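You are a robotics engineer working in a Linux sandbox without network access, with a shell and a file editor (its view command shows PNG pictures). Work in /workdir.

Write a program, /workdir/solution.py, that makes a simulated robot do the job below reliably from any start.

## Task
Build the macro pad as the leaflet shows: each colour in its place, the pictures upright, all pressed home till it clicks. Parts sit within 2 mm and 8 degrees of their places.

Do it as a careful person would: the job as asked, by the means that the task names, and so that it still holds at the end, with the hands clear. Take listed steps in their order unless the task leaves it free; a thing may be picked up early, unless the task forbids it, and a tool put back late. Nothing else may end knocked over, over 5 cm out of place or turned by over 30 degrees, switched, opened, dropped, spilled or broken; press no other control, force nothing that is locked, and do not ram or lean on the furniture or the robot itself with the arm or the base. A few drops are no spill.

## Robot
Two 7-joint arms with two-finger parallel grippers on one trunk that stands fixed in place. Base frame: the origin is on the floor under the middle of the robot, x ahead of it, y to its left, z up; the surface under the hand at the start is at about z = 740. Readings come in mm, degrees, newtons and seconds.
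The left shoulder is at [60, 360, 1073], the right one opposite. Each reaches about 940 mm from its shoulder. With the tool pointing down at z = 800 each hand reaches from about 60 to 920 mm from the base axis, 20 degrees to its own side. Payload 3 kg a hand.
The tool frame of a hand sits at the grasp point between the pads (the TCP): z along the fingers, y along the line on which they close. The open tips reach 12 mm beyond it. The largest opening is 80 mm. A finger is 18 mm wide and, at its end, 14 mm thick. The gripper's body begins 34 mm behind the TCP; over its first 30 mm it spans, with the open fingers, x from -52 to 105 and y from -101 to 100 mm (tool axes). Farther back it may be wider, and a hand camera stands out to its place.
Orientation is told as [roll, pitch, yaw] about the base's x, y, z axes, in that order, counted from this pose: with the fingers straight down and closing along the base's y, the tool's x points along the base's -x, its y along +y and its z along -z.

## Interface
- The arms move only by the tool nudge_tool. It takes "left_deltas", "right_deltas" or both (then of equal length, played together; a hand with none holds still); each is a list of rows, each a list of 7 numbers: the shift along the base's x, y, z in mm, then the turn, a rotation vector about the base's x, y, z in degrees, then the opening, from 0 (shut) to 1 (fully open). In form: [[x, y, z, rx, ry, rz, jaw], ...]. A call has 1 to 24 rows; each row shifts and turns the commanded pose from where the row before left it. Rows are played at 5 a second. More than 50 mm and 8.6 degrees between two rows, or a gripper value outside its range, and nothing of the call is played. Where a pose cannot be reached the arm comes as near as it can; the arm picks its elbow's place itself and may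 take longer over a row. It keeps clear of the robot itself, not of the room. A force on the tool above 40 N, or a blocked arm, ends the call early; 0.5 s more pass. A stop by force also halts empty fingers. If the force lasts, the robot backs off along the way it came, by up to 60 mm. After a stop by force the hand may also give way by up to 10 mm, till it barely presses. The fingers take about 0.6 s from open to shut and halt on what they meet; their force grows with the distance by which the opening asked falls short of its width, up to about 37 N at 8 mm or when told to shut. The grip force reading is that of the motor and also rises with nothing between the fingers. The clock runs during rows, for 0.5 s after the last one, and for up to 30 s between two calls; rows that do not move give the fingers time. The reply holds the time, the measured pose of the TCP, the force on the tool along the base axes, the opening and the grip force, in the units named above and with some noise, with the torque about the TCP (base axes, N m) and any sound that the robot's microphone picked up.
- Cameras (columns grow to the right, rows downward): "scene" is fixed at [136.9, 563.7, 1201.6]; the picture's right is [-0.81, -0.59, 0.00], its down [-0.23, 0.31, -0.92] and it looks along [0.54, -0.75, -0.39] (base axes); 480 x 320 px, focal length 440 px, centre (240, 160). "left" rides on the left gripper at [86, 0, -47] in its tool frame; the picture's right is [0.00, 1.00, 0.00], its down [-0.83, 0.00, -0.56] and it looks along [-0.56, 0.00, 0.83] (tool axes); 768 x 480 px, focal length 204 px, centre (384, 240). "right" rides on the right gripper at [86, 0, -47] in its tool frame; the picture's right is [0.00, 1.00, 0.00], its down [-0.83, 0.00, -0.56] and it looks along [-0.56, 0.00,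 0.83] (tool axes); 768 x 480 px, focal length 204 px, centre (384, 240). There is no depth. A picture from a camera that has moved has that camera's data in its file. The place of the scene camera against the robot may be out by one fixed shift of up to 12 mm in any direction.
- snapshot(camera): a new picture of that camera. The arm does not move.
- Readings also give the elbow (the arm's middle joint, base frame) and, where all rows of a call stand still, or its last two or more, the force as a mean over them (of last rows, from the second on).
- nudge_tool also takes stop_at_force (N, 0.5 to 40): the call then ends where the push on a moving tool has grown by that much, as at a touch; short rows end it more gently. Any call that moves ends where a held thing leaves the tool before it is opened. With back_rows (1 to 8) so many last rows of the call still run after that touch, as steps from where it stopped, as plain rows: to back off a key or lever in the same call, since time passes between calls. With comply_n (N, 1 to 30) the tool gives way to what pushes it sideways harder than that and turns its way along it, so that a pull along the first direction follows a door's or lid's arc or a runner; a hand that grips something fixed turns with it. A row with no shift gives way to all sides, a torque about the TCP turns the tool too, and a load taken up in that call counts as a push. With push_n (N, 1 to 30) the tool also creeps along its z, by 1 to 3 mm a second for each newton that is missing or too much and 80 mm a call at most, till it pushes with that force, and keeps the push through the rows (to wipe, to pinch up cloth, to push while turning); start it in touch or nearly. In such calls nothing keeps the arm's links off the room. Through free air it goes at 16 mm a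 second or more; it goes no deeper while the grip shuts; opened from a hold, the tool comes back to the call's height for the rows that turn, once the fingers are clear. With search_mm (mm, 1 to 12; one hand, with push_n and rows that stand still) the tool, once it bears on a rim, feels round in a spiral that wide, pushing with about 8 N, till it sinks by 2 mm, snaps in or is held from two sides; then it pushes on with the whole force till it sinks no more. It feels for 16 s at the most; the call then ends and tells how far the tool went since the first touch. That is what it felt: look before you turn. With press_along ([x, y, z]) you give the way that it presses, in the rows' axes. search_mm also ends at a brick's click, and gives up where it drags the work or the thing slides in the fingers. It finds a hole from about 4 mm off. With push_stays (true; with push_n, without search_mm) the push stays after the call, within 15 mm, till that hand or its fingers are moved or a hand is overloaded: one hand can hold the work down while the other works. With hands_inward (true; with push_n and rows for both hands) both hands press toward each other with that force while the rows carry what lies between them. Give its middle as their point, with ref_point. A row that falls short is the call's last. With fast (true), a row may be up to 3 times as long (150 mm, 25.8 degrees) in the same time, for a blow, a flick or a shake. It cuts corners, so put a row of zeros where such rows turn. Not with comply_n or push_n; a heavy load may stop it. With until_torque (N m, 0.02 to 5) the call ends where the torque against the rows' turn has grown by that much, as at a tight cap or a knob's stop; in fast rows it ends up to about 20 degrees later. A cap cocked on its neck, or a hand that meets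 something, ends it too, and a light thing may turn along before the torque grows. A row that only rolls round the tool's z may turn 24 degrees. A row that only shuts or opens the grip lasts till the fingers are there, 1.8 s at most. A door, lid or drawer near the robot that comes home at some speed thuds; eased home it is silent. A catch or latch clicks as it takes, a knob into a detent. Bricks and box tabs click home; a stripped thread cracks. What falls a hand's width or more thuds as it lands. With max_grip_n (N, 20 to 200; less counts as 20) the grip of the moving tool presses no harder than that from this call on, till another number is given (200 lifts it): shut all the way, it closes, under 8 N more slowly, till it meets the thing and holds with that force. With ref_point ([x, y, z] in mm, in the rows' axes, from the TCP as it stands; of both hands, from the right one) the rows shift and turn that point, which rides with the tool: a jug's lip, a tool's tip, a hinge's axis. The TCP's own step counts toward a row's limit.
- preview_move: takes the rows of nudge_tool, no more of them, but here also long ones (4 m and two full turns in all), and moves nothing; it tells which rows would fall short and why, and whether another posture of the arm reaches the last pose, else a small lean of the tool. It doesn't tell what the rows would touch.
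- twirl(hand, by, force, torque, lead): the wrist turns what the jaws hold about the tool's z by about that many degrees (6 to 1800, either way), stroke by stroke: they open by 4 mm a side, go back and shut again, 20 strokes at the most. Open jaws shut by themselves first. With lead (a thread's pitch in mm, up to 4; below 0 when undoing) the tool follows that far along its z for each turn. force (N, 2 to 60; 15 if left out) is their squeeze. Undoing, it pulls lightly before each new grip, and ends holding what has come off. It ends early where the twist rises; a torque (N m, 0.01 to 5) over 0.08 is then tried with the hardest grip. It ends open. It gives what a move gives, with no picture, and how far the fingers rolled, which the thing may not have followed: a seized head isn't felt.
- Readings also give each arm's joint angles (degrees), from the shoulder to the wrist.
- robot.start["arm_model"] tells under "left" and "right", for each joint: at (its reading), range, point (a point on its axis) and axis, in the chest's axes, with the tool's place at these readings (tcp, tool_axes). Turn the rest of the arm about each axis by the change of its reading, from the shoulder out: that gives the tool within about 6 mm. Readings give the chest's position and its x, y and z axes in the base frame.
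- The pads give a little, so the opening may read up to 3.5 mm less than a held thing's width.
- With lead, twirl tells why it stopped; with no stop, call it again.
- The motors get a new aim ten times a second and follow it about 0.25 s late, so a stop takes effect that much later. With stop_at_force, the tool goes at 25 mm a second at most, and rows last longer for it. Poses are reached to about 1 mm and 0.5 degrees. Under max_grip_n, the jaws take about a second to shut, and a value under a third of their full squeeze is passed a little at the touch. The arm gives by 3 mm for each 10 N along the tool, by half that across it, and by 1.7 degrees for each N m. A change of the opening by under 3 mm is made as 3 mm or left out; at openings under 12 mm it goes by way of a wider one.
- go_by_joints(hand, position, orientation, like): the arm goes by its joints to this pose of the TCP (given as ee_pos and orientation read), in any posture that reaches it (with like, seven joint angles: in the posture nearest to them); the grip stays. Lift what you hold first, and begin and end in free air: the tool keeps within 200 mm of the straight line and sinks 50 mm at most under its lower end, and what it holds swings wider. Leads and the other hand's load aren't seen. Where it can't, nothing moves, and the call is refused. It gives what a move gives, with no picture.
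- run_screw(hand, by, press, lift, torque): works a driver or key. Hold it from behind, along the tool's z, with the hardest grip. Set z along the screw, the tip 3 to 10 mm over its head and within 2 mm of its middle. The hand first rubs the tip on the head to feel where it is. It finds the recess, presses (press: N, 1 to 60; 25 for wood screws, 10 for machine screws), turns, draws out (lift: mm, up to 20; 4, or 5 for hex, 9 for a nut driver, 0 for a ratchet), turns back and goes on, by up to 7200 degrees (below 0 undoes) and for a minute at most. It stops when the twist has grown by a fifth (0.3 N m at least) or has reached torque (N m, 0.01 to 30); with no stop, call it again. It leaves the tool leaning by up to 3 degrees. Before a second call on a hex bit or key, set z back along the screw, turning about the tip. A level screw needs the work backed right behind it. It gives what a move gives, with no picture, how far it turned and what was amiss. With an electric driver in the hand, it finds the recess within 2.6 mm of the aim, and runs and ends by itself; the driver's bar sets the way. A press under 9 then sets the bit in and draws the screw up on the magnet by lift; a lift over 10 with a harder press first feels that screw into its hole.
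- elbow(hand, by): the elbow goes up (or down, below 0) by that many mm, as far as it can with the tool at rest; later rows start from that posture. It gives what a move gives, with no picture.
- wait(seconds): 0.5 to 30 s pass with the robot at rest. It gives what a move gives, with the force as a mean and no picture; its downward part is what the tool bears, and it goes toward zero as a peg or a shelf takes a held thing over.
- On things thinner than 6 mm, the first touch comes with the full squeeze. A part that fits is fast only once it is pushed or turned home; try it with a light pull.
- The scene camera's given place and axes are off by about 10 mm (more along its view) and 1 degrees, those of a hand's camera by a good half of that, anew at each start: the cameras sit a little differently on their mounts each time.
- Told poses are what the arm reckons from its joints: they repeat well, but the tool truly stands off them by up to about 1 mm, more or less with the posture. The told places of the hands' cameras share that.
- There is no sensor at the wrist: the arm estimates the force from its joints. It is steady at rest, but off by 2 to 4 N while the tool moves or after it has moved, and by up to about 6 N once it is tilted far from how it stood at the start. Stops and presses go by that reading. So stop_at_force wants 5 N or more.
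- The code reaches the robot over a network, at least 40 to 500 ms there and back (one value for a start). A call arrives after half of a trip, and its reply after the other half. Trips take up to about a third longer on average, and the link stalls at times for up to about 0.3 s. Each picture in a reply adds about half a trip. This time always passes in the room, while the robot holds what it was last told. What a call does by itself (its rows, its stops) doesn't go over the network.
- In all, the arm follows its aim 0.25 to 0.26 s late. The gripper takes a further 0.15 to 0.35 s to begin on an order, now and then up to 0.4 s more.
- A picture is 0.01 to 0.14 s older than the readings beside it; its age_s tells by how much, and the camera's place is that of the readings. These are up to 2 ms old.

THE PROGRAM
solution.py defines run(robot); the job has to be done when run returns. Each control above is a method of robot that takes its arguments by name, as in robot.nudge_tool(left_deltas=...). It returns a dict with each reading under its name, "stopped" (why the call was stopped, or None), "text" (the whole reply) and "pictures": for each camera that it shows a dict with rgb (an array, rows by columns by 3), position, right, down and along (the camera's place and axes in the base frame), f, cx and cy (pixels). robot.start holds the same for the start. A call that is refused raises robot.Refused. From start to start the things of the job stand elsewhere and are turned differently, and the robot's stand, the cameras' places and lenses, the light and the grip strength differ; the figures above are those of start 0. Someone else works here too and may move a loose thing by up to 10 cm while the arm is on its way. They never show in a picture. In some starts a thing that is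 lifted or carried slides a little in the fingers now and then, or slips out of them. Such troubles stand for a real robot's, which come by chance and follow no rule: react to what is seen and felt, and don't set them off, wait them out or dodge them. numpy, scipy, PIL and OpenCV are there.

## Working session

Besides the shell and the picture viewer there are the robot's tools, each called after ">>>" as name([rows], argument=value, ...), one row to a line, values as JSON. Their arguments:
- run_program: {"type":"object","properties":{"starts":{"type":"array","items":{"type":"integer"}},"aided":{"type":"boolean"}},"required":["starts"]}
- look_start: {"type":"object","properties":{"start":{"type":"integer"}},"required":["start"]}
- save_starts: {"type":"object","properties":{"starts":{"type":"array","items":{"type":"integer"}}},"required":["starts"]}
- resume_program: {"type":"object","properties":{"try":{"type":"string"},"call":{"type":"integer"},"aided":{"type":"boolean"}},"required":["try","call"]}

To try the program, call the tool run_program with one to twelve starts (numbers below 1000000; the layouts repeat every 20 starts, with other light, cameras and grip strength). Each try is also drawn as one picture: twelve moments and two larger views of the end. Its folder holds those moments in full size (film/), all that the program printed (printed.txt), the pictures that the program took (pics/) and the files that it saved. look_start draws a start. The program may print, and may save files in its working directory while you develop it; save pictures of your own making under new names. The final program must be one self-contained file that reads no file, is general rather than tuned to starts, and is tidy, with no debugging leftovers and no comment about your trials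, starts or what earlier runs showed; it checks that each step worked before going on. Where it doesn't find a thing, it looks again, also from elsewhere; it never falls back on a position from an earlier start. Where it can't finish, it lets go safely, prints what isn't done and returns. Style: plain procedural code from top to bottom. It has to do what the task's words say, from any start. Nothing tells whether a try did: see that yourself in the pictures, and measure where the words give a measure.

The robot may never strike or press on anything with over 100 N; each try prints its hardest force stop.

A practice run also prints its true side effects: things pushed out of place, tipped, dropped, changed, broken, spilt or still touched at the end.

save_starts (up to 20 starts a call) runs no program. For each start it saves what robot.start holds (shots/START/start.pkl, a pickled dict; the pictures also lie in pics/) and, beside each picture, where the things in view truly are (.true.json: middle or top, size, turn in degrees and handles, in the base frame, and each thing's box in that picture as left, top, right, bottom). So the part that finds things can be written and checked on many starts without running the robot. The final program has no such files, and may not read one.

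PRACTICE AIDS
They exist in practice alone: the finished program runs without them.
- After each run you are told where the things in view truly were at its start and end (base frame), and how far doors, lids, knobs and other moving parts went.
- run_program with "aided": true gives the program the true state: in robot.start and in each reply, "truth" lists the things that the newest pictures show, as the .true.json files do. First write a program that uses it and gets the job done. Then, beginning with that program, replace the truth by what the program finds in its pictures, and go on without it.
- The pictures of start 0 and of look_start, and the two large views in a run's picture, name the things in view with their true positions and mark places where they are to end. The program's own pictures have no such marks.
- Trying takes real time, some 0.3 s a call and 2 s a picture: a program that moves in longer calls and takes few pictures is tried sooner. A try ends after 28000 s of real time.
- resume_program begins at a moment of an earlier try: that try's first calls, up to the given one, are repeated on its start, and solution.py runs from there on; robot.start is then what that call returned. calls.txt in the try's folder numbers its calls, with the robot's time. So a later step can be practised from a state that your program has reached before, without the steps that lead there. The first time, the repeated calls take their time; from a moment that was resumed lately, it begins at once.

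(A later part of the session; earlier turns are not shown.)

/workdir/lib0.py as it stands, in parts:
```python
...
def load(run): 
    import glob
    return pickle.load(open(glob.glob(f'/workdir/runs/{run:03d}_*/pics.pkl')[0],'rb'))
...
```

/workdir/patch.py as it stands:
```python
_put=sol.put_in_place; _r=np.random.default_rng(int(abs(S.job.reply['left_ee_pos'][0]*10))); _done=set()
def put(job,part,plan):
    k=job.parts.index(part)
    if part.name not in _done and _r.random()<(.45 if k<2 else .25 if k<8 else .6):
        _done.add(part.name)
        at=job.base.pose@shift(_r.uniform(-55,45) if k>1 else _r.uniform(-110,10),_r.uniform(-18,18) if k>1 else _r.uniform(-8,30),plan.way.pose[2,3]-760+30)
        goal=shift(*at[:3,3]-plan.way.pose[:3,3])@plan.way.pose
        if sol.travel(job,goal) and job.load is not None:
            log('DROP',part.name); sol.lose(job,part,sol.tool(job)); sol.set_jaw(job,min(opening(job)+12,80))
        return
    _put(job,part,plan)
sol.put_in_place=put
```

```bash
cd /workdir && sh build.sh && cat build.sh && python3 - <<'E'
import sys,pickle,os
sys.path.insert(0,'/workdir'); os.chdir('/tmp')
import dev
class R:
    start=pickle.load(open('/workdir/shots/0/start.pkl','rb')); Refused=RuntimeError
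r,j=dev.start(R()); print('ok',dev.sol.put_in_place)
E
```

```text
cat /workdir/src/[a-z]_*.py > /workdir/sol.py
ok <function put at 0x7f94ecc30400>
```

>>> run_program(starts=[50,54,56,57,58], aided=true)

```text
start 50: the program ran to its end; ended at 3132 s after 1864 calls; force stops 0; side effects: none; picture: runs/041_start50/film.png
truly, at the start (base frame, mm): circuit board middle [603.0, 115.0, 775.0], turned -90.0 degrees; switch plate middle [701.0, 115.0, 761.0], turned -90.0 degrees; volume knob middle [751.0, -141.0, 756.0], turned 31.0 degrees; red switch middle [536.0, -196.0, 749.0], turned 87.0 degrees; orange play keycap middle [529.0, -156.0, 745.0], turned 3.0 degrees; yellow switch middle [756.0, -292.0, 757.0], turned -126.0 degrees; teal camera keycap middle [562.0, 9.0, 753.0], turned 176.0 degrees; blue switch middle [532.0, -339.0, 749.0], turned -57.0 degrees; white bell keycap middle [607.0, -210.0, 753.0], turned -96.0 degrees; green switch middle [637.0, -306.0, 757.0], turned -94.0 degrees; red microphone keycap middle [705.0, -338.0, 753.0], turned 113.0 degrees; white switch middle [507.0, -42.0, 748.0], turned -2.0 degrees; pink heart keycap middle [645.0, -245.0, 753.0], turned -178.0 degrees; purple switch middle [764.0, -3.0, 757.0], turned -47.0 degrees; black flash keycap middle [564.0, -158.0, 753.0], turned 32.0 degrees; macro pad base middle [630.0, -80.0, 760.0], turned -90.0 degrees
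truly, at the end (base frame, mm): circuit board middle [630.0, -79.0, 777.0], turned -90.0 degrees; switch plate middle [630.0, -80.0, 768.0], turned -90.0 degrees; volume knob middle [630.0, -125.0, 785.0], turned 40.0 degrees; red switch middle [645.0, -34.0, 772.0], turned 0.0 degrees; orange play keycap middle [645.0, -34.0, 782.0], turned -90.0 degrees; yellow switch middle [645.0, -64.0, 772.0], turned 0.0 degrees; teal camera keycap middle [645.0, -64.0, 782.0], turned -90.0 degrees; blue switch middle [645.0, -94.0, 772.0], turned 90.0 degrees; white bell keycap middle [645.0, -94.0, 782.0], turned -90.0 degrees; green switch middle [615.0, -34.0, 772.0], turned -90.0 degrees; red microphone keycap middle [615.0, -34.0, 782.0], turned -91.0 degrees; white switch middle [615.0, -64.0, 772.0], turned 0.0 degrees; pink heart keycap middle [615.0, -64.0, 782.0], turned -97.0 degrees; purple switch middle [615.0, -94.0, 772.0], turned 0.0 degrees; black flash keycap middle [615.0, -94.0, 782.0], turned -90.0 degrees; teal t-shirt middle [680.0, 670.0, 742.0], its own corners (two of the hem, then the upper outer ends) [[313.0, 919.0, 742.0], [313.0, 421.0, 742.0], [862.0, 308.0, 741.0], [861.0, 1033.0, 741.0]], the middle of its top edge [993.0, 670.0, 742.0], 100% lying open
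The macro pad is built, with every part pressed home.

start 54: the program ran to its end; ended at 975 s after 496 calls; force stops 0; side effects: none; picture: runs/041_start54/film.png
truly, at the start (base frame, mm): circuit board middle [553.0, 215.0, 775.0], turned -90.0 degrees; switch plate middle [651.0, 215.0, 761.0], turned -90.0 degrees; volume knob middle [713.0, 153.0, 756.0], turned 122.0 degrees; red switch middle [534.0, -107.0, 757.0], turned 13.0 degrees; orange play keycap middle [544.0, -147.0, 753.0], turned 0.0 degrees; yellow switch middle [649.0, 55.0, 757.0], turned 98.0 degrees; teal camera keycap middle [506.0, -12.0, 753.0], turned -131.0 degrees; blue switch middle [697.0, -241.0, 757.0], turned -48.0 degrees; white bell keycap middle [504.0, -49.0, 753.0], turned 156.0 degrees; green switch middle [673.0, -206.0, 760.0], turned -90.0 degrees; red microphone keycap middle [477.0, -193.0, 745.0], turned 84.0 degrees; white switch middle [519.0, -232.0, 757.0], turned 121.0 degrees; pink heart keycap middle [499.0, -148.0, 753.0], turned 83.0 degrees; purple switch middle [729.0, -184.0, 749.0], turned -95.0 degrees; black flash keycap middle [481.0, 48.0, 745.0], turned -56.0 degrees; macro pad base middle [580.0, 20.0, 760.0], turned -90.0 degrees
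truly, at the end (base frame, mm): circuit board middle [580.0, 20.0, 777.0], turned -90.0 degrees; switch plate middle [604.0, 15.0, 770.0], turned -90.0 degrees; volume knob middle [713.0, 153.0, 756.0], turned 122.0 degrees; red switch middle [534.0, -107.0, 757.0], turned 13.0 degrees; orange play keycap middle [544.0, -147.0, 753.0], turned 0.0 degrees; yellow switch middle [649.0, 55.0, 757.0], turned 98.0 degrees; teal camera keycap middle [506.0, -12.0, 753.0], turned -131.0 degrees; blue switch middle [697.0, -241.0, 757.0], turned -48.0 degrees; white bell keycap middle [504.0, -49.0, 753.0], turned 156.0 degrees; green switch middle [673.0, -206.0, 760.0], turned -90.0 degrees; red microphone keycap middle [477.0, -193.0, 745.0], turned 84.0 degrees; white switch middle [519.0, -232.0, 757.0], turned 121.0 degrees; pink heart keycap middle [499.0, -148.0, 753.0], turned 83.0 degrees; purple switch middle [729.0, -184.0, 749.0], turned -95.0 degrees; black flash keycap middle [481.0, 48.0, 745.0], turned -56.0 degrees; teal t-shirt middle [630.0, 770.0, 742.0], its own corners (two of the hem, then the upper outer ends) [[262.0, 1019.0, 742.0], [263.0, 521.0, 742.0], [812.0, 408.0, 741.0], [811.0, 1133.0, 741.0]], the middle of its top edge [943.0, 770.0, 742.0], 100% lying open
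Not done: switch plate, blue switch, purple switch, yellow switch, white switch, red switch, green switch, white bell keycap, black flash keycap, teal camera keycap, pink heart keycap, orange play keycap, red microphone keycap, volume knob

start 56: the program ran to its end; ended at 2794 s after 1464 calls; force stops 0; side effects: none; picture: runs/041_start56/film.png
truly, at the start (base frame, mm): circuit board middle [603.0, 215.0, 775.0], turned -90.0 degrees; switch plate middle [701.0, 215.0, 761.0], turned -90.0 degrees; volume knob middle [784.0, 157.0, 751.0], turned 99.0 degrees; red switch middle [652.0, -240.0, 757.0], turned 81.0 degrees; orange play keycap middle [533.0, -44.0, 749.0], turned -150.0 degrees; yellow switch middle [781.0, 89.0, 749.0], turned -55.0 degrees; teal camera keycap middle [804.0, -241.0, 745.0], turned 121.0 degrees; blue switch middle [525.0, 46.0, 749.0], turned 128.0 degrees; white bell keycap middle [537.0, -225.0, 750.0], turned 103.0 degrees; green switch middle [601.0, -237.0, 757.0], turned -40.0 degrees; red microphone keycap middle [548.0, -102.0, 753.0], turned -159.0 degrees; white switch middle [644.0, -89.0, 757.0], turned 121.0 degrees; pink heart keycap middle [589.0, -117.0, 753.0], turned 12.0 degrees; purple switch middle [747.0, -64.0, 757.0], turned 85.0 degrees; black flash keycap middle [637.0, 124.0, 753.0], turned 55.0 degrees; macro pad base middle [630.0, 20.0, 760.0], turned -90.0 degrees
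truly, at the end (base frame, mm): circuit board middle [629.0, 20.0, 777.0], turned -90.0 degrees; switch plate middle [629.0, 20.0, 768.0], turned -90.0 degrees; volume knob middle [629.0, -26.0, 785.0], turned -105.0 degrees; red switch middle [644.0, 67.0, 772.0], turned 90.0 degrees; orange play keycap middle [644.0, 67.0, 782.0], turned -90.0 degrees; yellow switch middle [644.0, 37.0, 772.0], turned -90.0 degrees; teal camera keycap middle [644.0, 37.0, 782.0], turned -90.0 degrees; blue switch middle [644.0, 7.0, 772.0], turned 90.0 degrees; white bell keycap middle [644.0, 7.0, 782.0], turned -90.0 degrees; green switch middle [614.0, 66.0, 772.0], turned 0.0 degrees; red microphone keycap middle [614.0, 66.0, 782.0], turned -90.0 degrees; pink heart keycap middle [614.0, 36.0, 782.0], turned -89.0 degrees; purple switch middle [614.0, 6.0, 772.0], turned 90.0 degrees; black flash keycap middle [614.0, 6.0, 782.0], turned -90.0 degrees; teal t-shirt middle [680.0, 770.0, 742.0], its own corners (two of the hem, then the upper outer ends) [[313.0, 1019.0, 742.0], [313.0, 521.0, 742.0], [863.0, 408.0, 741.0], [862.0, 1132.0, 741.0]], the middle of its top edge [993.0, 770.0, 742.0], 100% lying open; blue lead middle [820.0, -761.0, 743.0]
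The macro pad is built, with every part pressed home.

start 57: the program ran to its end; ended at 3939 s after 2498 calls; force stops 0; side effects: none; picture: runs/041_start57/film.png
truly, at the start (base frame, mm): circuit board middle [603.0, 265.0, 775.0], turned -90.0 degrees; switch plate middle [701.0, 265.0, 761.0], turned -90.0 degrees; volume knob middle [793.0, 231.0, 748.0], turned -176.0 degrees; red switch middle [547.0, -44.0, 757.0], turned -31.0 degrees; orange play keycap middle [597.0, -193.0, 753.0], turned -29.0 degrees; yellow switch middle [689.0, 7.0, 757.0], turned 109.0 degrees; teal camera keycap middle [780.0, -195.0, 745.0], turned 127.0 degrees; blue switch middle [530.0, -133.0, 749.0], turned 156.0 degrees; white bell keycap middle [677.0, -183.0, 753.0], turned 30.0 degrees; green switch middle [525.0, -1.0, 748.0], turned -88.0 degrees; red microphone keycap middle [625.0, -108.0, 753.0], turned -87.0 degrees; white switch middle [569.0, 46.0, 757.0], turned -58.0 degrees; pink heart keycap middle [564.0, 117.0, 753.0], turned -68.0 degrees; purple switch middle [790.0, -3.0, 749.0], turned -83.0 degrees; black flash keycap middle [641.0, -148.0, 753.0], turned 86.0 degrees; macro pad base middle [630.0, 70.0, 760.0], turned -90.0 degrees
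truly, at the end (base frame, mm): circuit board middle [630.0, 70.0, 777.0], turned -90.0 degrees; switch plate middle [630.0, 70.0, 768.0], turned -90.0 degrees; volume knob middle [630.0, 24.0, 785.0], turned 90.0 degrees; orange play keycap middle [644.0, 116.0, 782.0], turned -90.0 degrees; teal camera keycap middle [645.0, 86.0, 782.0], turned -90.0 degrees; white bell keycap middle [645.0, 56.0, 782.0], turned -91.0 degrees; red microphone keycap middle [614.0, 116.0, 782.0], turned -90.0 degrees; pink heart keycap middle [615.0, 86.0, 782.0], turned -89.0 degrees; purple switch middle [615.0, 56.0, 772.0], turned -90.0 degrees; black flash keycap middle [615.0, 56.0, 782.0], turned -89.0 degrees; teal t-shirt middle [680.0, 820.0, 742.0], its own corners (two of the hem, then the upper outer ends) [[312.0, 1069.0, 742.0], [313.0, 571.0, 742.0], [862.0, 458.0, 741.0], [861.0, 1183.0, 741.0]], the middle of its top edge [993.0, 820.0, 742.0], 100% lying open; blue lead middle [820.0, -711.0, 743.0]; blue plug middle [924.0, -685.0, 747.0], turned -90.0 degrees
The macro pad is built, with every part pressed home.

start 58: the program ran to its end; ended at 2468 s after 1338 calls; force stops 1, the hardest at 40 N; side effects: macro switch0 is still touched; picture: runs/041_start58/film.png
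truly, at the start (base frame, mm): circuit board middle [603.0, 215.0, 775.0], turned -90.0 degrees; switch plate middle [701.0, 215.0, 761.0], turned -90.0 degrees; volume knob middle [780.0, -167.0, 748.0], turned -18.0 degrees; red switch middle [530.0, -42.0, 749.0], turned -7.0 degrees; orange play keycap middle [694.0, -230.0, 753.0], turned -84.0 degrees; yellow switch middle [755.0, -110.0, 757.0], turned -94.0 degrees; teal camera keycap middle [644.0, 163.0, 753.0], turned 4.0 degrees; blue switch middle [551.0, 34.0, 757.0], turned 141.0 degrees; white bell keycap middle [589.0, -205.0, 753.0], turned 178.0 degrees; green switch middle [614.0, -152.0, 757.0], turned -19.0 degrees; red microphone keycap middle [536.0, -121.0, 750.0], turned 149.0 degrees; white switch middle [637.0, -118.0, 757.0], turned -84.0 degrees; pink heart keycap middle [533.0, 150.0, 745.0], turned -90.0 degrees; purple switch middle [729.0, 88.0, 757.0], turned 108.0 degrees; black flash keycap middle [532.0, -219.0, 749.0], turned -26.0 degrees; macro pad base middle [630.0, 20.0, 760.0], turned -90.0 degrees
truly, at the end (base frame, mm): circuit board middle [630.0, 20.0, 777.0], turned -90.0 degrees; switch plate middle [630.0, 20.0, 768.0], turned -90.0 degrees; volume knob middle [780.0, -167.0, 748.0], turned -18.0 degrees; red switch middle [561.0, 520.0, 881.0], turned -30.0 degrees; orange play keycap middle [694.0, -230.0, 753.0], turned -84.0 degrees; yellow switch middle [645.0, 36.0, 772.0], turned -180.0 degrees; teal camera keycap middle [644.0, 163.0, 753.0], turned 4.0 degrees; blue switch middle [645.0, 6.0, 772.0], turned -90.0 degrees; white bell keycap middle [589.0, -205.0, 753.0], turned 178.0 degrees; green switch middle [614.0, -152.0, 757.0], turned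 -19.0 degrees; red microphone keycap middle [536.0, -121.0, 750.0], turned 149.0 degrees; white switch middle [615.0, 36.0, 772.0], turned 91.0 degrees; pink heart keycap middle [533.0, 150.0, 745.0], turned -90.0 degrees; purple switch middle [615.0, 6.0, 772.0], turned 90.0 degrees; black flash keycap middle [532.0, -219.0, 749.0], turned -27.0 degrees; teal t-shirt middle [680.0, 770.0, 742.0], its own corners (two of the hem, then the upper outer ends) [[312.0, 1019.0, 742.0], [313.0, 521.0, 742.0], [862.0, 408.0, 741.0], [861.0, 1133.0, 741.0]], the middle of its top edge [993.0, 770.0, 742.0], 100% lying open
Not done: red switch, green switch, white bell keycap, black flash keycap, teal camera keycap, pink heart keycap, orange play keycap, red microphone keycap, volume knob
```

```bash
cd /workdir && cat L && cat runs/041_start54/log.txt | cut -c1-170 | sed -n '/==== switch plate/,$p' | head -60
```

```text
#!/usr/bin/env python3
# L [run] [from] [to] : compact log ; env V=1 full
import sys,glob,re,os
d=sorted(glob.glob('/workdir/runs/'+(sys.argv[1] if len(sys.argv)>1 else '')+'*'))[-1]
a,b=(int(sys.argv[2]) if len(sys.argv)>2 else 0),(int(sys.argv[3]) if len(sys.argv)>3 else 9999)
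V=int(os.environ.get('V',0)); out=[]
for l in open(d+'/log.txt'):
    l=l.rstrip(); m=re.match(r' *(\d+) +\d+ ',l)
    if not m: out.append('\n'+l[:150]); continue
    c=int(m[1]); t=re.sub(r' +',' ',l[m.end():]).replace('[ ','[').replace(' ]',']').strip()
    if not a<=c<=b: continue
    if V>1 or (V and not t.startswith(('fit_flat','recognise'))): out.append(f'\n{c} {t[:200]}'); continue
    if t.startswith('install'): out.append(f'\n{c} '+t.split('==== ')[1].split(' (')[0][:12]+':')
    elif t.startswith('examine'):
        e=re.search(r'err \[(.*?)\] yaw (\S+) tilt (\d+)',t); tl=re.search(r' t(\d+) on_place (\w+) off (\[.*?\])?',t)
        s='E' if 'examine True' in t else f'E-FAIL@{c}'
        if tl[1]!='0': s+=f't{tl[1]}'
        if tl[3]: s+=('+' if tl[2]=='True' else f'-@{c}')+tl[3]
        if e and (max(abs(float(x)) for x in e[1].split()[:2])>1.3 or abs(int(e[3])-int(tl[1]))>4): s+=f' ERR@{c}[{e[1]}]t{e[3]}'
        out.append(' '+s)
    elif t.startswith('handle'):
        r=re.search(r'(left|right) rpy\[(.*?)\]',t); q=[round(float(x)) for x in r[2].split()]
        out.append(f' {r[1][0].upper()}'+(f'({q[0]},{q[1]})' if q[0] or q[1] else '')+(' d'+t.split(' d')[-1].replace(' s0','') if 'DIRECT' in t else ' ASIDE'+t.split('pitch')[-1]))
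    elif t.startswith('set_jaw'): out.append(' w'+t.split()[1])
    elif t.startswith('take False'): out.append(f' TAKE-FAIL@{c}')
    elif t.startswith('press'): out.append(' P'+t.split()[-1].split('.')[0]+('' if 'True' in t else f'-FAIL@{c}'))
    elif t.startswith('STOP'): out.append(f' STOP@{c}'+('' if 'touch' in t else '!!'+t[5:90]))
    elif t.startswith('heard'): out.append('' if 'snap' in t else f' {t[:20]}@{c}')
    elif t.startswith(('fit_flat','recognise','take True','in_hand','let_go','locate_pad True','find_base True','calibrate True','.')): pass
    elif t.startswith('put_in_place'):
        e=re.search(r'err \[(.*?)\] yaw (\S+) tilt (\d+)',t)
        if 'NOT' in t: out.append(f' NOT-SEATED@{c}')
        elif e and (max(abs(float(x)) for x in e[1].split())>1.5 or 3<int(e[3])<20): out.append(f' HELD[{e[1]}]t{e[3]}')
    elif t.startswith('survey start'): pass
    elif t.startswith('read_flash'): out.append(' flash '+t.split()[1])
    elif t.startswith('find_leaflet'): pass
    else: out.append(f' {t[:110]}@{c}')
print(d.split('/')[-1],''.join(out))
 288   558 install ==== switch plate (cpu 105, pics 124)
 293   569 fit_flat switch plate [651.1 215.7 763.1] h-89.8 t0 s1.58
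 293   569 examine True switch plate [651.1 215.7 763.1] h-89.8 t0 on_place False off  | err [0.1 0.7 1.3] yaw -90.0 tilt 0 m164
 293   569 handle switch plate left rpy[ -0.   0. -90.] at[651.1 215.7 769.8] jaw68 cost-3.3 DIRECT spin0 d3.3 s0
 297   575 fit_flat circuit board [580.6  20.3 765.4] h-89.8 t0 s1.28
 297   575 locate_pad True [580.6  20.3 760. ] h-89.8 t0 | err [0.6 0.3 0. ] yaw -90.0 tilt 0
 301   584 set_jaw 57.9
 303   588 take True w57.9
 305   591 put_in_place | err [0.1 0.9 1.2] yaw -90.0 tilt 1
 305   591 DROP switch plate
 306   593 survey start
 343   659 fit_flat switch plate [597.8  14.8 751.8] h90.0 t0 s0.17
 343   659 survey missing []
 343   659 plan_for NONE
 347   668 fit_flat switch plate [598.6  17.2 751.5] h89.9 t0 s0.25
 347   668 fit_flat switch plate [598.5  14.5 751.8] h-90.2 t0 s0.27
 347   668 fit_flat switch plate [607.4  15.  771.6] h-90.4 t46 s1.14
 347   668 fit_flat switch plate [607.4  15.  771.6] h-90.4 t46 s1.14
 347   668 examine True switch plate [607.4  15.  771.6] h-90.4 t46 on_place False off  | err [ 2.9 -0.   1.1] yaw -90.0 tilt 46 m164
 347   668 plan_for NONE
 347   668 plan_for NONE
 351   675 fit_flat switch plate [598.6  14.9 753.2] h-90.4 t0 s0.28
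 351   675 fit_flat switch plate [598.5  15.1 753.1] h-90.3 t0 s0.32
 351   675 fit_flat switch plate [607.2  14.8 771.8] h-90.2 t46 s1.13
 351   675 fit_flat switch plate [607.2  14.8 771.8] h-90.3 t46 s1.12
 351   675 examine True switch plate [607.2  14.8 771.8] h-90.3 t46 on_place False off  | err [ 2.7 -0.2  1.3] yaw -90.0 tilt 46 m164
 351   675 plan_for NONE
 351   675 plan_for NONE
 355   683 fit_flat switch plate [598.4  14.5 753.4] h-90.3 t0 s0.29
 355   683 fit_flat switch plate [598.5  14.6 753.2] h-90.3 t0 s0.29
 355   683 fit_flat switch plate [607.1  14.8 771.7] h-90.3 t46 s1.12
 355   683 fit_flat switch plate [607.1  14.8 771.7] h-90.2 t46 s1.12
 355   683 examine True switch plate [607.1  14.8 771.7] h-90.2 t46 on_place False off  | err [ 2.6 -0.2  1.2] yaw -90.0 tilt 46 m164
 355   683 plan_for NONE
 355   683 plan_for NONE
 359   691 fit_flat switch plate [598.7  14.7 757.9] h-90.3 t0 s0.27
 359   691 fit_flat switch plate [598.6  14.7 757.5] h-90.2 t0 s0.27
 359   691 fit_flat switch plate [607.3  14.8 771.7] h-90.3 t46 s1.13
 359   691 fit_flat switch plate [607.3  14.8 771.8] h-90.3 t46 s1.13
 359   691 examine True switch plate [607.3  14.8 771.8] h-90.3 t46 on_place False off  | err [ 2.7 -0.2  1.3] yaw -90.0 tilt 46 m164
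 359   691 plan_for NONE
 359   691 plan_for NONE
 363   699 fit_flat switch plate [598.6  14.7 752.6] h-90.4 t0 s0.27
 363   699 fit_flat switch plate [598.6  14.7 752.6] h-90.4 t0 s0.27
 363   699 fit_flat switch plate [607.2  14.8 771.5] h-90.1 t46 s1.11
 363   699 fit_flat switch plate [607.2  14.8 771.5] h-90.1 t46 s1.11
 363   699 examine True switch plate [607.2  14.8 771.5] h-90.1 t46 on_place False off  | err [ 2.7 -0.2  0.9] yaw -90.0 tilt 46 m164
 363   699 plan_for NONE
 363   699 plan_for NONE
 367   708 fit_flat switch plate [598.2  14.4 752.1] h-90.4 t0 s0.33
 367   708 fit_flat switch plate [598.4  14.7 753.9] h-90.1 t0 s0.32
 367   708 fit_flat switch plate [607.1  15.  771.9] h-90.3 t46 s1.13
 367   708 fit_flat switch plate [607.1  15.  771.9] h-90.3 t46 s1.13
 367   708 examine True switch plate [607.1  15.  771.9] h-90.3 t46 on_place False off  | err [ 2.6 -0.   1.4] yaw -90.0 tilt 46 m164
 367   708 plan_for NONE
 367   708 plan_for NONE
 371   716 fit_flat switch plate [598.8  15.  757.8] h-90.2 t0 s0.30
 371   716 fit_flat switch plate [598.8  14.8 757.9] h-90.3 t0 s0.30
 371   716 fit_flat switch plate [607.1  15.  771.6] h-90.4 t45 s1.13
 371   716 fit_flat switch plate [607.1  15.  771.7] h-90.3 t45 s1.13
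```

```bash
cd /workdir && cat runs/041_start58/log.txt | cut -c1-190 | sed -n '/==== red switch/,$p' | head -70
```

```text
 546   965 install ==== red switch (cpu 106, pics 166)
 550   969 examine True red switch [529.8 -42.3 748.9] h-8.0 t0 on_place False off  | err [-0.2 -0.3 -0.1] yaw -7.0 tilt 0 m479
 550   969 handle red switch left rpy[ 0. -0. -8.] at[529.8 -42.3 759.8] jaw25 cost-1.7 DIRECT spin0 d2.6 s0
 554   975 fit_flat switch plate [629.7  20.  770.6] h-90.1 t0 s1.47
 554   975 locate_pad True [629.7  20.  760. ] h-90.1 t0 | err [-0.3 -0.   0. ] yaw -90.0 tilt 0
 558   986 set_jaw 14.7
 559   986    STOP stopped in row 4 (the held thing left the tool; the commanded pose is now the  [1.4 0.4 2.2] [530.2 -43.3 766.6]
 560   989 take False w3.0
 560   989 survey start
 561   990 set_jaw 3.0
 602  1053 recognise at [615. -40. 775.] volume knob m407 [627.1 -25.2 762.1] h-176.2 t85 | err [-152.9  141.8   14.1] yaw -18.0 tilt 0
 606  1058 recognise at [615. -10. 775.] None
 610  1065 recognise at [615.  20. 775.] None
 614  1071 recognise at [645. -40. 775.] None
 618  1079 recognise at [645. -10. 775.] None
 622  1085 recognise at [615.  50. 775.] volume knob m402 [611.7  34.4 765.2] h-178.6 t85 | err [-168.3  201.4   17.2] yaw -18.0 tilt 0
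 626  1091 recognise at [645.  20. 775.] None
 630  1103    STOP stopped in row 4 (the force on the tool passed its limit at 40 N (the readings [-0.5  1.8  0.1] [638.1  46.6 801.5]
 631  1104 recognise at [662. 102. 751.] None
 635  1111 recognise at [645.  50. 775.] None
 639  1116 recognise at [615.  80. 775.] None
 643  1121 recognise at [645.  80. 775.] None
 647  1129 recognise at [606. 196. 751.] None
 652  1143 recognise at [ 718. -226.  751.] None
 656  1149 recognise at [ 780. -186.  751.] volume knob m553 [ 780.1 -166.5  748.5] h-2.2 t0 | err [0.1 0.5 0.5] yaw -18.0 tilt 0
 661  1162 recognise at [702. 196. 751.] None
 666  1174 recognise at [ 270. -184.  751.] None
 671  1185 recognise at [606. 256. 751.] None
 675  1191 recognise at [270. 168. 751.] None
 679  1198 recognise at [704. 256. 751.] None
 683  1206 recognise at [270. 200. 751.] None
 687  1211 recognise at [270. 220. 751.] None
 691  1218 recognise at [816. 394. 751.] None
 696  1231 recognise at [788. 412. 751.] None
 701  1243 recognise at [764. 426. 751.] None
 705  1247 recognise at [746. 440. 751.] None
 710  1260 recognise at [ 776. -148.  751.] volume knob m595 [ 779.9 -166.2  748.5] h6.6 t0 | err [-0.1  0.8  0.5] yaw -18.0 tilt 0
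 714  1268 recognise at [ 542. -240.  751.] None
 718  1275 recognise at [270. -70. 751.] None
 725  1291 recognise at [834. 386. 751.] None
 731  1305 recognise at [ 540. -104.  751.] red microphone keycap m534 [ 535.6 -120.9  749. ] h153.8 t24 | err [-0.4  0.1 -1. ] yaw 149.0 tilt 23
 736  1321 recognise at [540. 168. 751.] pink heart keycap m627 [532.9 150.3 745.6] h-90.5 t0 | err [-0.1  0.3  0.6] yaw -90.0 tilt 0
 741  1336 recognise at [ 538. -140.  751.] red microphone keycap m570 [ 535.5 -120.7  749.3] h152.3 t25 | err [-0.5  0.3 -0.7] yaw 149.0 tilt 23
 746  1352 recognise at [604. 102. 751.] None
 751  1364 recognise at [ 672. -226.  751.] None
 757  1380 recognise at [270. 126. 751.] None
 757  1380 survey missing ['red switch']
 757  1380 survey start
 758  1383 set_jaw 3.0
 800  1451 recognise at [ 774. -148.  751.] volume knob m567 [ 779.9 -166.4  748.4] h12.6 t0 | err [-0.1  0.6  0.4] yaw -18.0 tilt 0
 804  1458 recognise at [ 776. -184.  751.] volume knob m427 [ 779.9 -166.2  748.4] h-10.2 t0 | err [-0.1  0.8  0.4] yaw -18.0 tilt 0
 809  1471 recognise at [622. 256. 751.] None
 813  1476 recognise at [590. 256. 751.] None
 818  1488 recognise at [802. 404. 751.] None
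 823  1497 recognise at [286. 284. 751.] None
 827  1503 recognise at [282. 210. 751.] None
 831  1512 recognise at [270. 184. 751.] None
 838  1530 recognise at [ 284. -178.  751.] None
 842  1536 recognise at [615. -40. 775.] None
 846  1542 recognise at [615.  20. 775.] white bell keycap m314 [615.2  38.  766.7] h94.2 t180 | err [ 26.2 243.   13.7] yaw 178.0 tilt 0
 850  1549 recognise at [615.  50. 775.] volume knob m431 [611.9  36.3 765.6] h178.2 t85 | err [-168.1  203.3   17.6] yaw -18.0 tilt 0
 854  1555 recognise at [615. -10. 775.] None
 858  1560 recognise at [645. -40. 775.] None
 862  1566 recognise at [645. -10. 775.] None
 866  1574 recognise at [645.  20. 775.] None
 870  1581 recognise at [645.  50. 775.] None
 875  1595 recognise at [615.  80. 775.] None
 879  1602 recognise at [645.  80. 775.] None
 884  1613 recognise at [ 538. -140.  751.] red microphone keycap m509 [ 535.7 -120.5  749.1] h154.9 t24 | err [-0.3  0.5 -0.9] yaw 149.0 tilt 23
 889  1626 recognise at [688. 256. 751.] None
```

```bash
cd /workdir && ./L 041_start50 | cut -c1-700; ./L 041_start56 | cut -c1-700; ./L 041_start57 | cut -c1-900; ./L 041_start58 0 546 | cut -c1-500
```

```text
041_start50  survey missing []@135
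135 circuit boar: E ERR@139[-0.5 1.4 -0.7]t0 R d2.3 w57.2 HELD[-0.7 1.6 -0.1]t0 E+[-0.1 0.2 1.2] P12
169 switch plate: E L d3.3 w58.0 E+[0.1 0. 0.1] P21
209 blue switch: E R ASIDE0 w20.3 E ERR@232[-0.4 1.7 -0.5]t0 R d2.6 w14.6 E+[-0.2 0.3 0.5] ERR@253[-0.1 1.8 -0.5]t0 P9
262 purple switc: E ERR@266[-0.1 1.6 -0.4]t0 R(0,-6) ASIDE-6 w14.8 E R d2.6 w14.6 DROP purple switch@295 survey missing []@347 E ERR@351[-0.4 1.4 -0.5]t0 R d2.6 w14.6 E+[0.2 0.1 0.8] P11
382 yellow switc: E ERR@386[0.2 1.7 -0.7]t0 R(0,18) ASIDE18 w14.8 HELD[-0.1 0.5 -1.6]t5 E ERR@403[-0.7 1.5 -0.5]t0 R d2.6 w14.6 HELD[0.3 1.8 -1.]t1 E+[-0.1 -0.1 0.6] ERR@424[-0.5 1.7 -0.4]t0 P11
433 white switch: Et31 R(0,-6) ASIDE24 w14.8 E R d2.6 s4 w20.7 DROP white switch@466 survey missing []@512 E L d2.6 s-4 w20.7 E+[0.2 -0.3 0.7] P9
546 red switch: E L(0,24) ASIDE24 w14.8 E L d2.6 w14.6 DROP red switch@579 survey missing []@621 Et50 R(0,24) ASIDE3 w14.8 HELD[-0.3 1.8 -2.]t38 Et31 R(0,31) d2.6 w14.6 E+[0.5 0.2 0.4] ERR@664[-0.5 1.7 -0.6]t0 P9
673 green switch: E ERR@677[0.2 1.5 -1.1]t0 R d2.6 s4 w20.7 E+[0.6 -0.1 0.8] ERR@699[-0.6 1.5 -0.2]t0 P10
708 white bell k: E ERR@713[-0. 1.4 0.]t0 R d0.7 w17.5 E+[0. 0.6 0.5] P16
745 black flash : E ERR@749[-0.2 1.6 -0.1]t0 flash True E ERR@765[-0.1 1.5 0.]t0 R ASIDE0 w17.7 E R d0.7 w17.5 DROP black flash keycap@794 survey missing []@842 Et92 ERR@846[0.3 2.2 -2.]t92 R(0,48) ASIDE-27 w18.2 HELD[0.1 1.8 0.5]t30 E ERR@863[-0.5 1.4 -0.3]t0 flash True E ERR@879[-0.4 1.4 -0.4]t0 R d0.7 w17.5 E+[-0. -0.2 0.4] P17
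910 teal camera : E ERR@915[-0.3 1.5 -0.1]t0 R d0.7 w17.5 HELD[-0.5 1.6 -0.7]t0 DROP teal camera keycap@927 survey missing []@969 Et112 L(0,24) ASIDE-18 w10.6 HELD[0.7 -4.1 1.1]t91 STOP@983 Et112 L(0,42) ASIDE-30 w17.7 E L d0.7 w17.5 E+[0.4 0.2 0.3] P14
1040 pink heart k: E ERR@1045[0. 1.5 0.4]t0 R ASIDE0 w17.5 E ERR@1064[0.1 1.5 -0.]t0 R d0.7 s-4 w24.1 E+[0.6 0.3 0.2] ERR@1086[-0.2 1.5 -0.3]t0 P13
1097 orange play : E ERR@1102[-0.1 1.7 0.3]t0 R d0.7 w17.5 DROP orange play keycap@1114 survey missing ['orange play keycap']@1300 survey missing ['orange play keycap']@1442 survey missing ['orange play keycap']@1567 survey missing []@1636 E-FAIL@1640t112 ERR@1640[-1.2 1.4 -0.6]t110 Et112 ERR@1644[-0.3 1.5 -0.6]t110 R(0,-6) ASIDE48 w10.6 HELD[-0.3 -0.2 -3.]t90 Et92 ERR@1662[-0.7 1.5 -0.3]t92 R(0,36) ASIDE-24 w17.7 HELD[-0.1 2.1 1.2]t32 E R d1.5 w17.7 E+[0.7 0.4 0.9] ERR@1700[-0.5 1.7 0.4]t0 P15
1711 red micropho: E ERR@1715[0. 2. 0.]t0 R ASIDE0 w17.7 STOP@1726 E R d0.7 s-4 w24.3 E+[0.4 0.1 0.5] ERR@1755[-0.4 1.8 -0.]t0 P13
1766 volume knob: E ERR@1771[0. 1.7 0.9]t0 R d4 w21.7 DROP volume knob@1783 survey missing []@1826 E L d4 w21.9 E+[-0.8 -0. 0.] P15 END cpu 249 real 1784@1864
041_start56  twisted [115 9 -62 163 34 34 -179]@163 survey missing ['orange play keycap']@182 survey missing []@225
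225 circuit boar: E L d2.3 w57.1 E+[0.3 0. -0.2] P12
261 switch plate: E L d3.3 w57.7 DROP switch plate@277 survey missing []@316 Et6 R(-6,0) d3.3 s25 w58.0 E+[-0. 1. 1.] P19
349 blue switch: E R(0,36) ASIDE36 w15.1 E R d2.6 w14.8 E+[0.1 -0. 1.8] P10
401 purple switc: E R d2.6 w14.5 E+[-0.1 -0.1 1.4] P10
435 yellow switc: E L ASIDE0 w20.6 E L d2.6 w14.5 HELD[-0.5 -1.1 6.2]t0 STOP@470 E L d2.6 w14.5 HELD[0.2 -0. -0.8]t7 E+[-0.2 -0. 1.3] P9
507 white switch: E L d2.6 s-4 w20.9 DROP white switch@523 survey missing []@565 E R d2.6 s-4 w20.6 STOP@583 NOT-SEATED@585 E R d2.6 s4 w20.9 STOP@610 NOT-SEATED@612 E R d2.6 s4 w20.9 E+[0.3 0. 1.4] P10
653 red switch: E R d2.6 w14.5 E-FAIL@678+[0. -0.1 0.] E+[0.2 0.3 0.7] P9
691 green switch: E R d2.6 s4 w20.9 E+[0.1 -0.1 0.6] P9
725 white bell k: Et43 R(2,30) ASIDE-9 w17.7 E R d1.5 w17.4 DROP white bell keycap@761 survey missing []@804 E L ASIDE0 w17.4 E L d1.5 w17.4 E+[-0.4 -0.1 1.1] P15
858 black flash : E flash True E L d1.5 w17.4 STOP@894 E+[-0. -0. 0.6] P12
912 teal camera : E R d1.5 w17.7 E+[-0.5 0.2 0.9] P17
949 pink heart k: E R d0 s-4 w24.1 E+[0.3 0.2 1.2] P15
985 orange play : E ERR@989[1.5 -0.9 0.4]t0 R d1.5 w17.4 DROP orange play keycap@1001 survey missing []@1119 Et34 L(3,48) ASIDE15 STOP@1127 TAKE-FAIL@1128 Et40 R(0,6) ASIDE9 w18.3 E R d1.5 w17.4 E+[-0.9 0. 1.1] P16
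1183 red micropho: E R d1.5 s4 w24.4 DROP red microphone keycap@1199 survey missing []@1242 E ERR@1246[-0.1 0.2 -0.8]t5 L ASIDE0 w17.4 HELD[0.4 0.1 -0.7]t5 E L d0.7 s-4 w24.1 E+[0.1 -0. 0.8] P14
1295 volume knob: Et85 ERR@1299[-5.6 -0.3 -0.6]t85 L(0,42) ASIDE-27 w20.3 HELD[0.5 -2.4 4.2]t155 STOP@1310 Et180 L(0,48) ASIDE-27 w21.8 Et85 L(0,48) ASIDE-27 w22.0 HELD[-0.2 -0.8 0.8]t13 E L d4 w21.8 DROP volume knob@1363 survey missing []@1410 Et51 ERR@1414[0.7 -0.5 0.6]t45 R(0,-6) ASIDE45 w22.0 HELD[0.2 -0.5 1.]t7 STOP@1424 E R d4 w21.8 E+[1.1 -0.2 1.3] P16 END cpu 192 real 1540@1464
041_start57  survey missing ['green switch']@190 survey missing []@297
297 circuit boar: E L d2.3 w57.1 E+[-0.3 0.1 0.5] P14
332 switch plate: E L d3.3 w57.8 DROP switch plate@348 survey missing []@386 Et13 R(-4,12) d3.3 w57.8 E+[-0.3 -0. 0.7] P21
420 blue switch: E R(0,36) ASIDE36 w15.0 E R d2.6 w14.6 E+[-0.3 0.1 0.9] P11
471 purple switc: E R(0,-12) ASIDE-12 w15.0 E R d2.6 w14.6 DROP purple switch@504 survey missing []@550 Et98 L(0,-24) ASIDE42 w15.0 Et31 L(0,31) d2.6 w14.6 E+[-0.2 0.1 0.6] P11
602 yellow switc: E L d2.6 w14.6 E+[-0.3 0. 0.9] P11
637 white switch: E L d2.6 s-4 w20.7 E+[-0. -0. 0.7] P11
671 red switch: E L d2.6 w14.6 DROP red switch@687 survey missing []@732 Et31 ERR@736[-0.4 -0.8 -0.4]t37 L(0,36) ASIDE6 w14.6 HELD[0.3 -0.8 -0.4]t6 STOP@746 Et31 L(0,31) d2.6 w14.6 E+[-0.2 0.2 0.7] P12
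784 green switch: Et140 L(0,-18) ASIDE24 w15.0 Et98 L(0,-18) ASIDE48 w15.0 Et31 L(0,-6) ASIDE24 w15.0 HELD[-0.3 0.6 -2.]t2 E L d2.6 s-4 w20.7 E+[-0.1 -0. 0.6] P10
869 white bell k: E R ASIDE0 w17.3 E R d0.7 w17.3 DROP white bell keycap@904 survey missing []@946 Et40 L(0,36) ASIDE-3 w17.3 HELD[-0.2 -1.1 -0.2]t4 E L d1.5 w17.3 E+[0. 0.1 0.8] P19
999 black flash : E flash True E R d0.7 w17.7 HELD[0.2 0. -1.8]t2 E+[-0.1 0.1 0.2] P17
1055 teal camera : E R ASIDE0 w24.1 STOP@1070 E R d0.7 w17.3 E+[-0.4 -0.1 0.9] P17
1109 pink heart k: E R d1.5 s-4 w24.5 E+[-0.1 -0. 0.9] P17
1146 orange play : E R d0.7 w17.3 DROP orange play keycap@1163 survey missing []@1205 E L d1.5 w17.3 E+[0. -0.1 0.6] P19
1243 red micropho: E L d0.7 s-4 w24.5 DROP red microphone keycap@1259 survey missing []@1301 Et180 R(0,-30) ASIDE48 w17.3 Et112 L(0,48) ASIDE-27 w17.7 E L d0.7 s-4 w24.5 E+[0.3 0.1 0.8] P15
1373 volume knob: E L d4 w21.8 HELD[0.4 -0.1 2.8]t0 DROP volume knob@1389 survey missing []@1502 plan_for NONE@1502 E-FAIL@1506t85 ERR@1506[-14.9 -47.1 -31.2]t49 E-FAIL@1510t85 ERR@1510[-14.9 -47.1 -31.2]t49 survey missing ['volume knob']@1631 survey missing []@1708 E-FAIL@1712t85 ERR@1712[2.2 15.8 -17.]t49 E-FAIL@1716t85 ERR@1716[2.2 15.8 -17.]t49 survey missing []@1800 E-FAIL@1804t85 ERR@1804[-27.6 47.9 -16.8]t49 E-FAIL@1808t85 ERR@1808[-27.6 47.9 -16.8]t49 survey missing ['volume knob']@1932 twisted [-32 -17 108 165 -25 24 -40]@2041 twisted [-34 -15 109 165 -22 27 -35]@2057 survey missing ['volume knob']@2064 survey missing ['volume knob']@2186 survey missing ['volume knob']@2312 survey missing []@2381 plan_for NONE@2381 E-FAIL@2385t85 ERR@2385[-5.6 11.8 -31.9]t49 E-FAIL@2390t85 ERR@2390[-5.6 11.8 -31.9]t49 survey missing []@2437 plan_for NONE@2437 E-FAIL@2441t85 ERR@2441[-1.9 11. -26
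041_start58  survey missing []@142
142 circuit boar: E L d2.3 w57.0 E+[0.1 0.2 0.] P14
178 switch plate: E L d3.3 w57.9 HELD[-0.1 0. 2.1]t0 DROP switch plate@194 survey missing []@233 Et10 R(-8,7) d3.3 w57.9 HELD[0.1 0.1 2.]t0 E+[0.1 -0.1 1.] P23
271 blue switch: E R d2.6 w14.7 HELD[-0.1 0.8 -1.9]t12 STOP@289 NOT-SEATED@291 HELD[0.5 0. -1.3]t12 Et31 R(0,31) d2.6 w14.7 E+[-0.2 0. 0.9] P10
332 purple switc: E L d2.6 w14.7 E+[0.1 0. 1.1] P8
367 yellow switc: E R d2.6 w14.7 STOP@386 E+[0. 0.1 1.1] P9
402 white switch: E R d2.6 s-4 w20.7 DROP white switch@418 survey missing []@461 Et124 L(0,42) ASIDE42 w14.7 HELD[-0.1 -1.2 -1.9]t127 Et124 L(0,-24) ASIDE27 w15.0 Et74 L(0,-24) ASIDE48 w15.0 E L d2.6 s-4 w20.7 E+[0.2 -0. 1.2] P10
546 red switch:
```

```bash
cd /workdir && V=1 ./L 041_start50 1060 1116 | cut -c1-200; grep -n "orange play\|survey" runs/041_start50/log.txt | sed -n '20,60p' | cut -c1-190
```

```text
041_start50 
1064 examine True pink heart keycap [480.1 1.5 745.] h-54.0 t0 on_place False off | err [0.1 1.5 -0.] yaw -54.0 tilt 0 m559
1064 handle pink heart keycap right rpy[0. -0. -9.] at[476.2 2.1 753.8] jaw35 cost0.1 DIRECT spin45 d0.7 s-4
1069 locate_pad True [629.8 -78.1 760.] h-90.1 t0 | err [-0.2 1.9 0.] yaw -90.0 tilt 0
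1073 set_jaw 24.1
1075 take True w24.1
1077 put_in_place | err [-0.1 0.5 -0.8] yaw -91.0 tilt 1
1079 let_go dz 0.1 [611.3 -59.1 793.] h-45.6 t180 w24.1 F[-1.3 -2.8 -0.3]
1086 locate_pad True [629.5 -77.9 760.] h-90.0 t0 | err [-0.5 2.1 0.] yaw -90.0 tilt 0
1086 examine True pink heart keycap [614.8 -62.5 782.7] h-96.9 t0 on_place True off [0.6 0.3 0.2] | err [-0.2 1.5 -0.3] yaw -97.0 tilt 0 m537
1094 heard: snap [-2.1 -0.5 13.4] [614.1 -62.5 800.4]
1097 press True Fmax 13.6
1097 install ==== orange play keycap (cpu 162, pics 319)
1102 examine True orange play keycap [528.9 -154.3 745.3] h2.7 t0 on_place False off | err [-0.1 1.7 0.3] yaw 3.0 tilt 0 m558
1102 handle orange play keycap right rpy[-0. -0. 183.] at[528.9 -154.3 754.1] jaw28 cost0.3 DIRECT spin180 d0.7 s0
1106 locate_pad True [629.4 -77.3 760.] h-89.8 t0 | err [-0.6 2.7 0.] yaw -90.0 tilt 0
1110 set_jaw 17.5
1112 take True w17.5
1114 put_in_place | err [-0.1 1.4 -0.4] yaw -90.0 tilt 0
1114 DROP orange play keycap
1115 survey start
372:1300  2196 survey start
396:1442  2436 survey missing ['orange play keycap']
397:1442  2436 survey start
418:1567  2643 survey missing ['orange play keycap']
419:1567  2643 survey start
427:1636  2743 recognise at [ 645. -107.  775.] orange play keycap m294 [ 628.8 -107.6  778.4] h79.6 t112 | err [-1.2  1.4 -0.6] yaw 167.0 tilt 110
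428:1636  2743 survey missing []
430:1640  2751 examine False orange play keycap [ 628.8 -107.6  778.4] h79.6 t112 on_place False off  | err [-1.2  1.4 -0.6] yaw 167.0 tilt 110 m523
431:1644  2758 examine True orange play keycap [ 629.7 -107.5  778.4] h-103.2 t112 on_place False off  | err [-0.3  1.5 -0.6] yaw 167.0 tilt 110 m167
432:1644  2758 handle orange play keycap right rpy[ 0. -6. 90.] at[ 629.1 -112.   788.4] jaw29 cost88.9 ASIDE pitch48
437:1662  2794 recognise at [480.   0. 752.] orange play keycap m510 [480.3   6.5 748.7] h171.8 t92 | err [-0.7  1.5 -0.3] yaw -98.0 tilt 92
438:1662  2794 examine True orange play keycap [480.3   6.5 748.7] h171.8 t92 on_place False off  | err [-0.7  1.5 -0.3] yaw -98.0 tilt 92 m76
439:1662  2794 handle orange play keycap right rpy[ 0. 36. -8.] at[483.9   6.  757.3] jaw28 cost8.9 ASIDE pitch-24
444:1679  2826 examine True orange play keycap [479.3   0.9 745.7] h-4.9 t0 on_place False off  | err [-0.7  0.9  0.7] yaw -4.0 tilt 0 m439
445:1679  2826 handle orange play keycap right rpy[ -0.  -0. 175.] at[479.3   0.9 753.7] jaw28 cost-0.6 DIRECT spin180 d1.5 s0
456:1700  2861 examine True orange play keycap [644.5 -32.3 783.4] h-92.7 t0 on_place True off [0.7 0.4 0.9] | err [-0.5  1.7  0.4] yaw -90.0 tilt 0 m395
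489:1784  3004 survey start
491:1826  3068 survey missing []
```

```bash
cd /workdir && cat dv.py; V=2 ./L 041_start57 1373 2500 | grep -v "None$" | grep -v fit_flat | cut -c1-170 | head -70
```

```text
import glob,pickle,cv2,numpy as np
from sol import *
from lib0 import sheet
np.set_printoptions(suppress=True,linewidth=200,precision=1)
def rd(run): return sorted(glob.glob(f'/workdir/runs/{run}*'))[-1]
def vw(run,call):
    v=pickle.load(open(f'{rd(run)}/v_{call:04d}.pkl','rb')); v=SimpleNamespace(**v); v.image=np.float32(v.rgb/v.grey); v.free=np.ones((480,768),np.float32); return v
def calls(run,a=0,b=9999): return [c for c in (int(f[-8:-4]) for f in sorted(glob.glob(rd(run)+'/v_*.pkl'))) if a<=c<=b]
def state(run,call):
    j=pickle.load(open(f'{rd(run)}/state_{call}.pkl','rb'))
    for t in j.parts+[j.mat,j.base]: t.shape=model(t.kind,t.symbol); t.stock=getattr(t,'stock',t.pose)
    return SimpleNamespace(**{**vars(new_job(SimpleNamespace(start={}))),**vars(j)})
def crop(v,P,half=14,size=380,draw=None):
    o=v.pose[:3,3]; a=unit(np.array(P,float)-o); r=np.cross(a,[0,0,1]) if abs(a[2])<.97 else -v.pose[:3,0]
    r=unit(r-a*(r@a)); d=np.cross(a,r); g=(np.arange(size)-size/2+.5)*2*half/size
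    im=cv2.remap(v.rgb,np.float32(project(v,np.array(P,float)+g[None,:,None]*r+g[:,None,None]*d)),None,cv2.INTER_CUBIC)
    if draw is not None:
        q=draw-o; q=q*(norm(P-o)/(q@a))[:,None]
        for x,y in np.c_[q@r,q@d]*size/2/half+size/2: cv2.circle(im,(int(x),int(y)),1,(255,0,0),-1)
    return im
041_start57 
1373 press True Fmax 15.8
1373 install ==== volume knob (cpu 206, pics 417)
1377 examine True volume knob [793. 231.5 751.] h-14.8 t0 on_place False off | err [0. 0.5 3.] yaw -176.0 tilt 0 m191
1377 handle volume knob left rpy[0. -0. -15.] at[793. 231.5 761.] jaw32 cost-2.5 DIRECT spin30 d4 s0
1381 locate_pad True [630. 69.7 760.] h-90.2 t0 | err [0. -0.3 0.] yaw -90.0 tilt 0
1385 set_jaw 21.8
1387 take True w21.8
1389 put_in_place | err [0.4 -0.1 2.8] yaw 139.0 tilt 0
1389 DROP volume knob
1390 survey start
1445 recognise at [615. 40. 775.] volume knob m263 [627.1 21.9 762.8] h-177.4 t85 | err [-14.9 -47.1 -31.2] yaw 151.0 tilt 49
1502 survey missing []
1502 plan_for NONE
1506 examine False volume knob [627.1 21.9 762.8] h-177.4 t85 on_place False off | err [-14.9 -47.1 -31.2] yaw 151.0 tilt 49 m131
1510 examine False volume knob [627.1 21.9 762.8] h-177.4 t85 on_place False off | err [-14.9 -47.1 -31.2] yaw 151.0 tilt 49 m279
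1510 survey start
1631 survey missing ['volume knob']
1631 survey start
1708 recognise at [645. 100. 775.] volume knob m292 [644.2 84.8 777.] h-0.4 t85 | err [2.2 15.8 -17.] yaw 151.0 tilt 49
1708 survey missing []
1712 examine False volume knob [644.2 84.8 777.] h-0.4 t85 on_place False off | err [2.2 15.8 -17.] yaw 151.0 tilt 49 m199
1716 examine False volume knob [644.2 84.8 777.] h-0.4 t85 on_place False off | err [2.2 15.8 -17.] yaw 151.0 tilt 49 m208
1716 survey start
1768 recognise at [615. 100. 775.] volume knob m256 [614.4 116.9 777.2] h179.8 t85 | err [-27.6 47.9 -16.8] yaw 151.0 tilt 49
1800 survey missing []
1804 examine False volume knob [614.4 116.9 777.2] h179.8 t85 on_place False off | err [-27.6 47.9 -16.8] yaw 151.0 tilt 49 m201
1808 examine False volume knob [614.4 116.9 777.2] h179.8 t85 on_place False off | err [-27.6 47.9 -16.8] yaw 151.0 tilt 49 m264
1808 survey start
1932 survey missing ['volume knob']
1932 survey start
2041 twisted [-32 -17 108 165 -25 24 -40]
2057 twisted [-34 -15 109 165 -22 27 -35]
2064 survey missing ['volume knob']
2064 survey start
2186 survey missing ['volume knob']
2186 survey start
2312 survey missing ['volume knob']
2312 survey start
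2381 recognise at [645. 100. 775.] volume knob m257 [636.4 80.8 762.1] h-83.3 t85 | err [-5.6 11.8 -31.9] yaw 151.0 tilt 49
2381 survey missing []
2381 plan_for NONE
2385 examine False volume knob [636.4 80.8 762.1] h-83.3 t85 on_place False off | err [-5.6 11.8 -31.9] yaw 151.0 tilt 49 m279
2390 examine False volume knob [636.4 80.8 762.1] h-83.3 t85 on_place False off | err [-5.6 11.8 -31.9] yaw 151.0 tilt 49 m249
2390 survey start
2437 recognise at [645. 100. 775.] volume knob m251 [640.1 80. 767.7] h-91.8 t85 | err [-1.9 11. -26.3] yaw 151.0 tilt 49
2437 survey missing []
2437 plan_for NONE
2441 examine False volume knob [640.1 80. 767.7] h-91.8 t85 on_place False off | err [-1.9 11. -26.3] yaw 151.0 tilt 49 m237
2446 recognise at [640. 80. 768.] volume knob m340 [640.9 69.3 793.9] h84.7 t48 | err [-1.1 0.3 -0.1] yaw 151.0 tilt 49
2446 examine True volume knob [640.9 69.3 793.9] h84.7 t48 on_place False off | err [-1.1 0.3 -0.1] yaw 151.0 tilt 49 m340
2446 handle volume knob left rpy[-0. -6. -92.] at[641. 71.6 803.2] jaw32 cost-0.3 ASIDE pitch39
2451 set_jaw 22.1
2453 take True w21.8
2455 put_in_place | err [0.3 0.6 -0.3] yaw 90.0 tilt 4
2457 let_go dz -34.1 [475.6 -2.6 757.4] h-145.9 t141 w21.8 F[1.8 -2. 2.6]
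2464 examine True volume knob [479.1 -0.8 749.4] h-27.9 t0 on_place False off | err [0.1 -0.8 1.4] yaw 90.0 tilt 0 m516
2464 handle volume knob left rpy[-0. -0. -58.] at[479.1 -0.8 759.4] jaw32 cost-4.0 DIRECT spin30 d4 s0
2468 locate_pad True [630. 69.7 760.] h-90.2 t0 | err [0. -0.3 0.] yaw -90.0 tilt 0
2472 set_jaw 21.8
2474 take True w21.8
2476 put_in_place | err [0.1 -0. 0.9] yaw 89.0 tilt 1
2478 let_go dz 0.2 [630.5 23. 797.1] h-60.1 t180 w21.8 F[-1.4 1.1 4.7]
2485 locate_pad True [630. 69.8 760.] h-90.1 t0 | err [0. -0.2 0.] yaw -90.0 tilt 0
2485 examine True volume knob [630.5 23.7 786.5] h0.3 t0 on_place True off [0.1 0.6 1.] | err [0.5 -0.3 0.5] yaw 89.0 tilt 0 m590
2494 heard: snap [3.4 -3.4 16.5] [629.2 24.4 805.6]
2497 press True Fmax 16.5
2498 END cpu 300 real 2171
```

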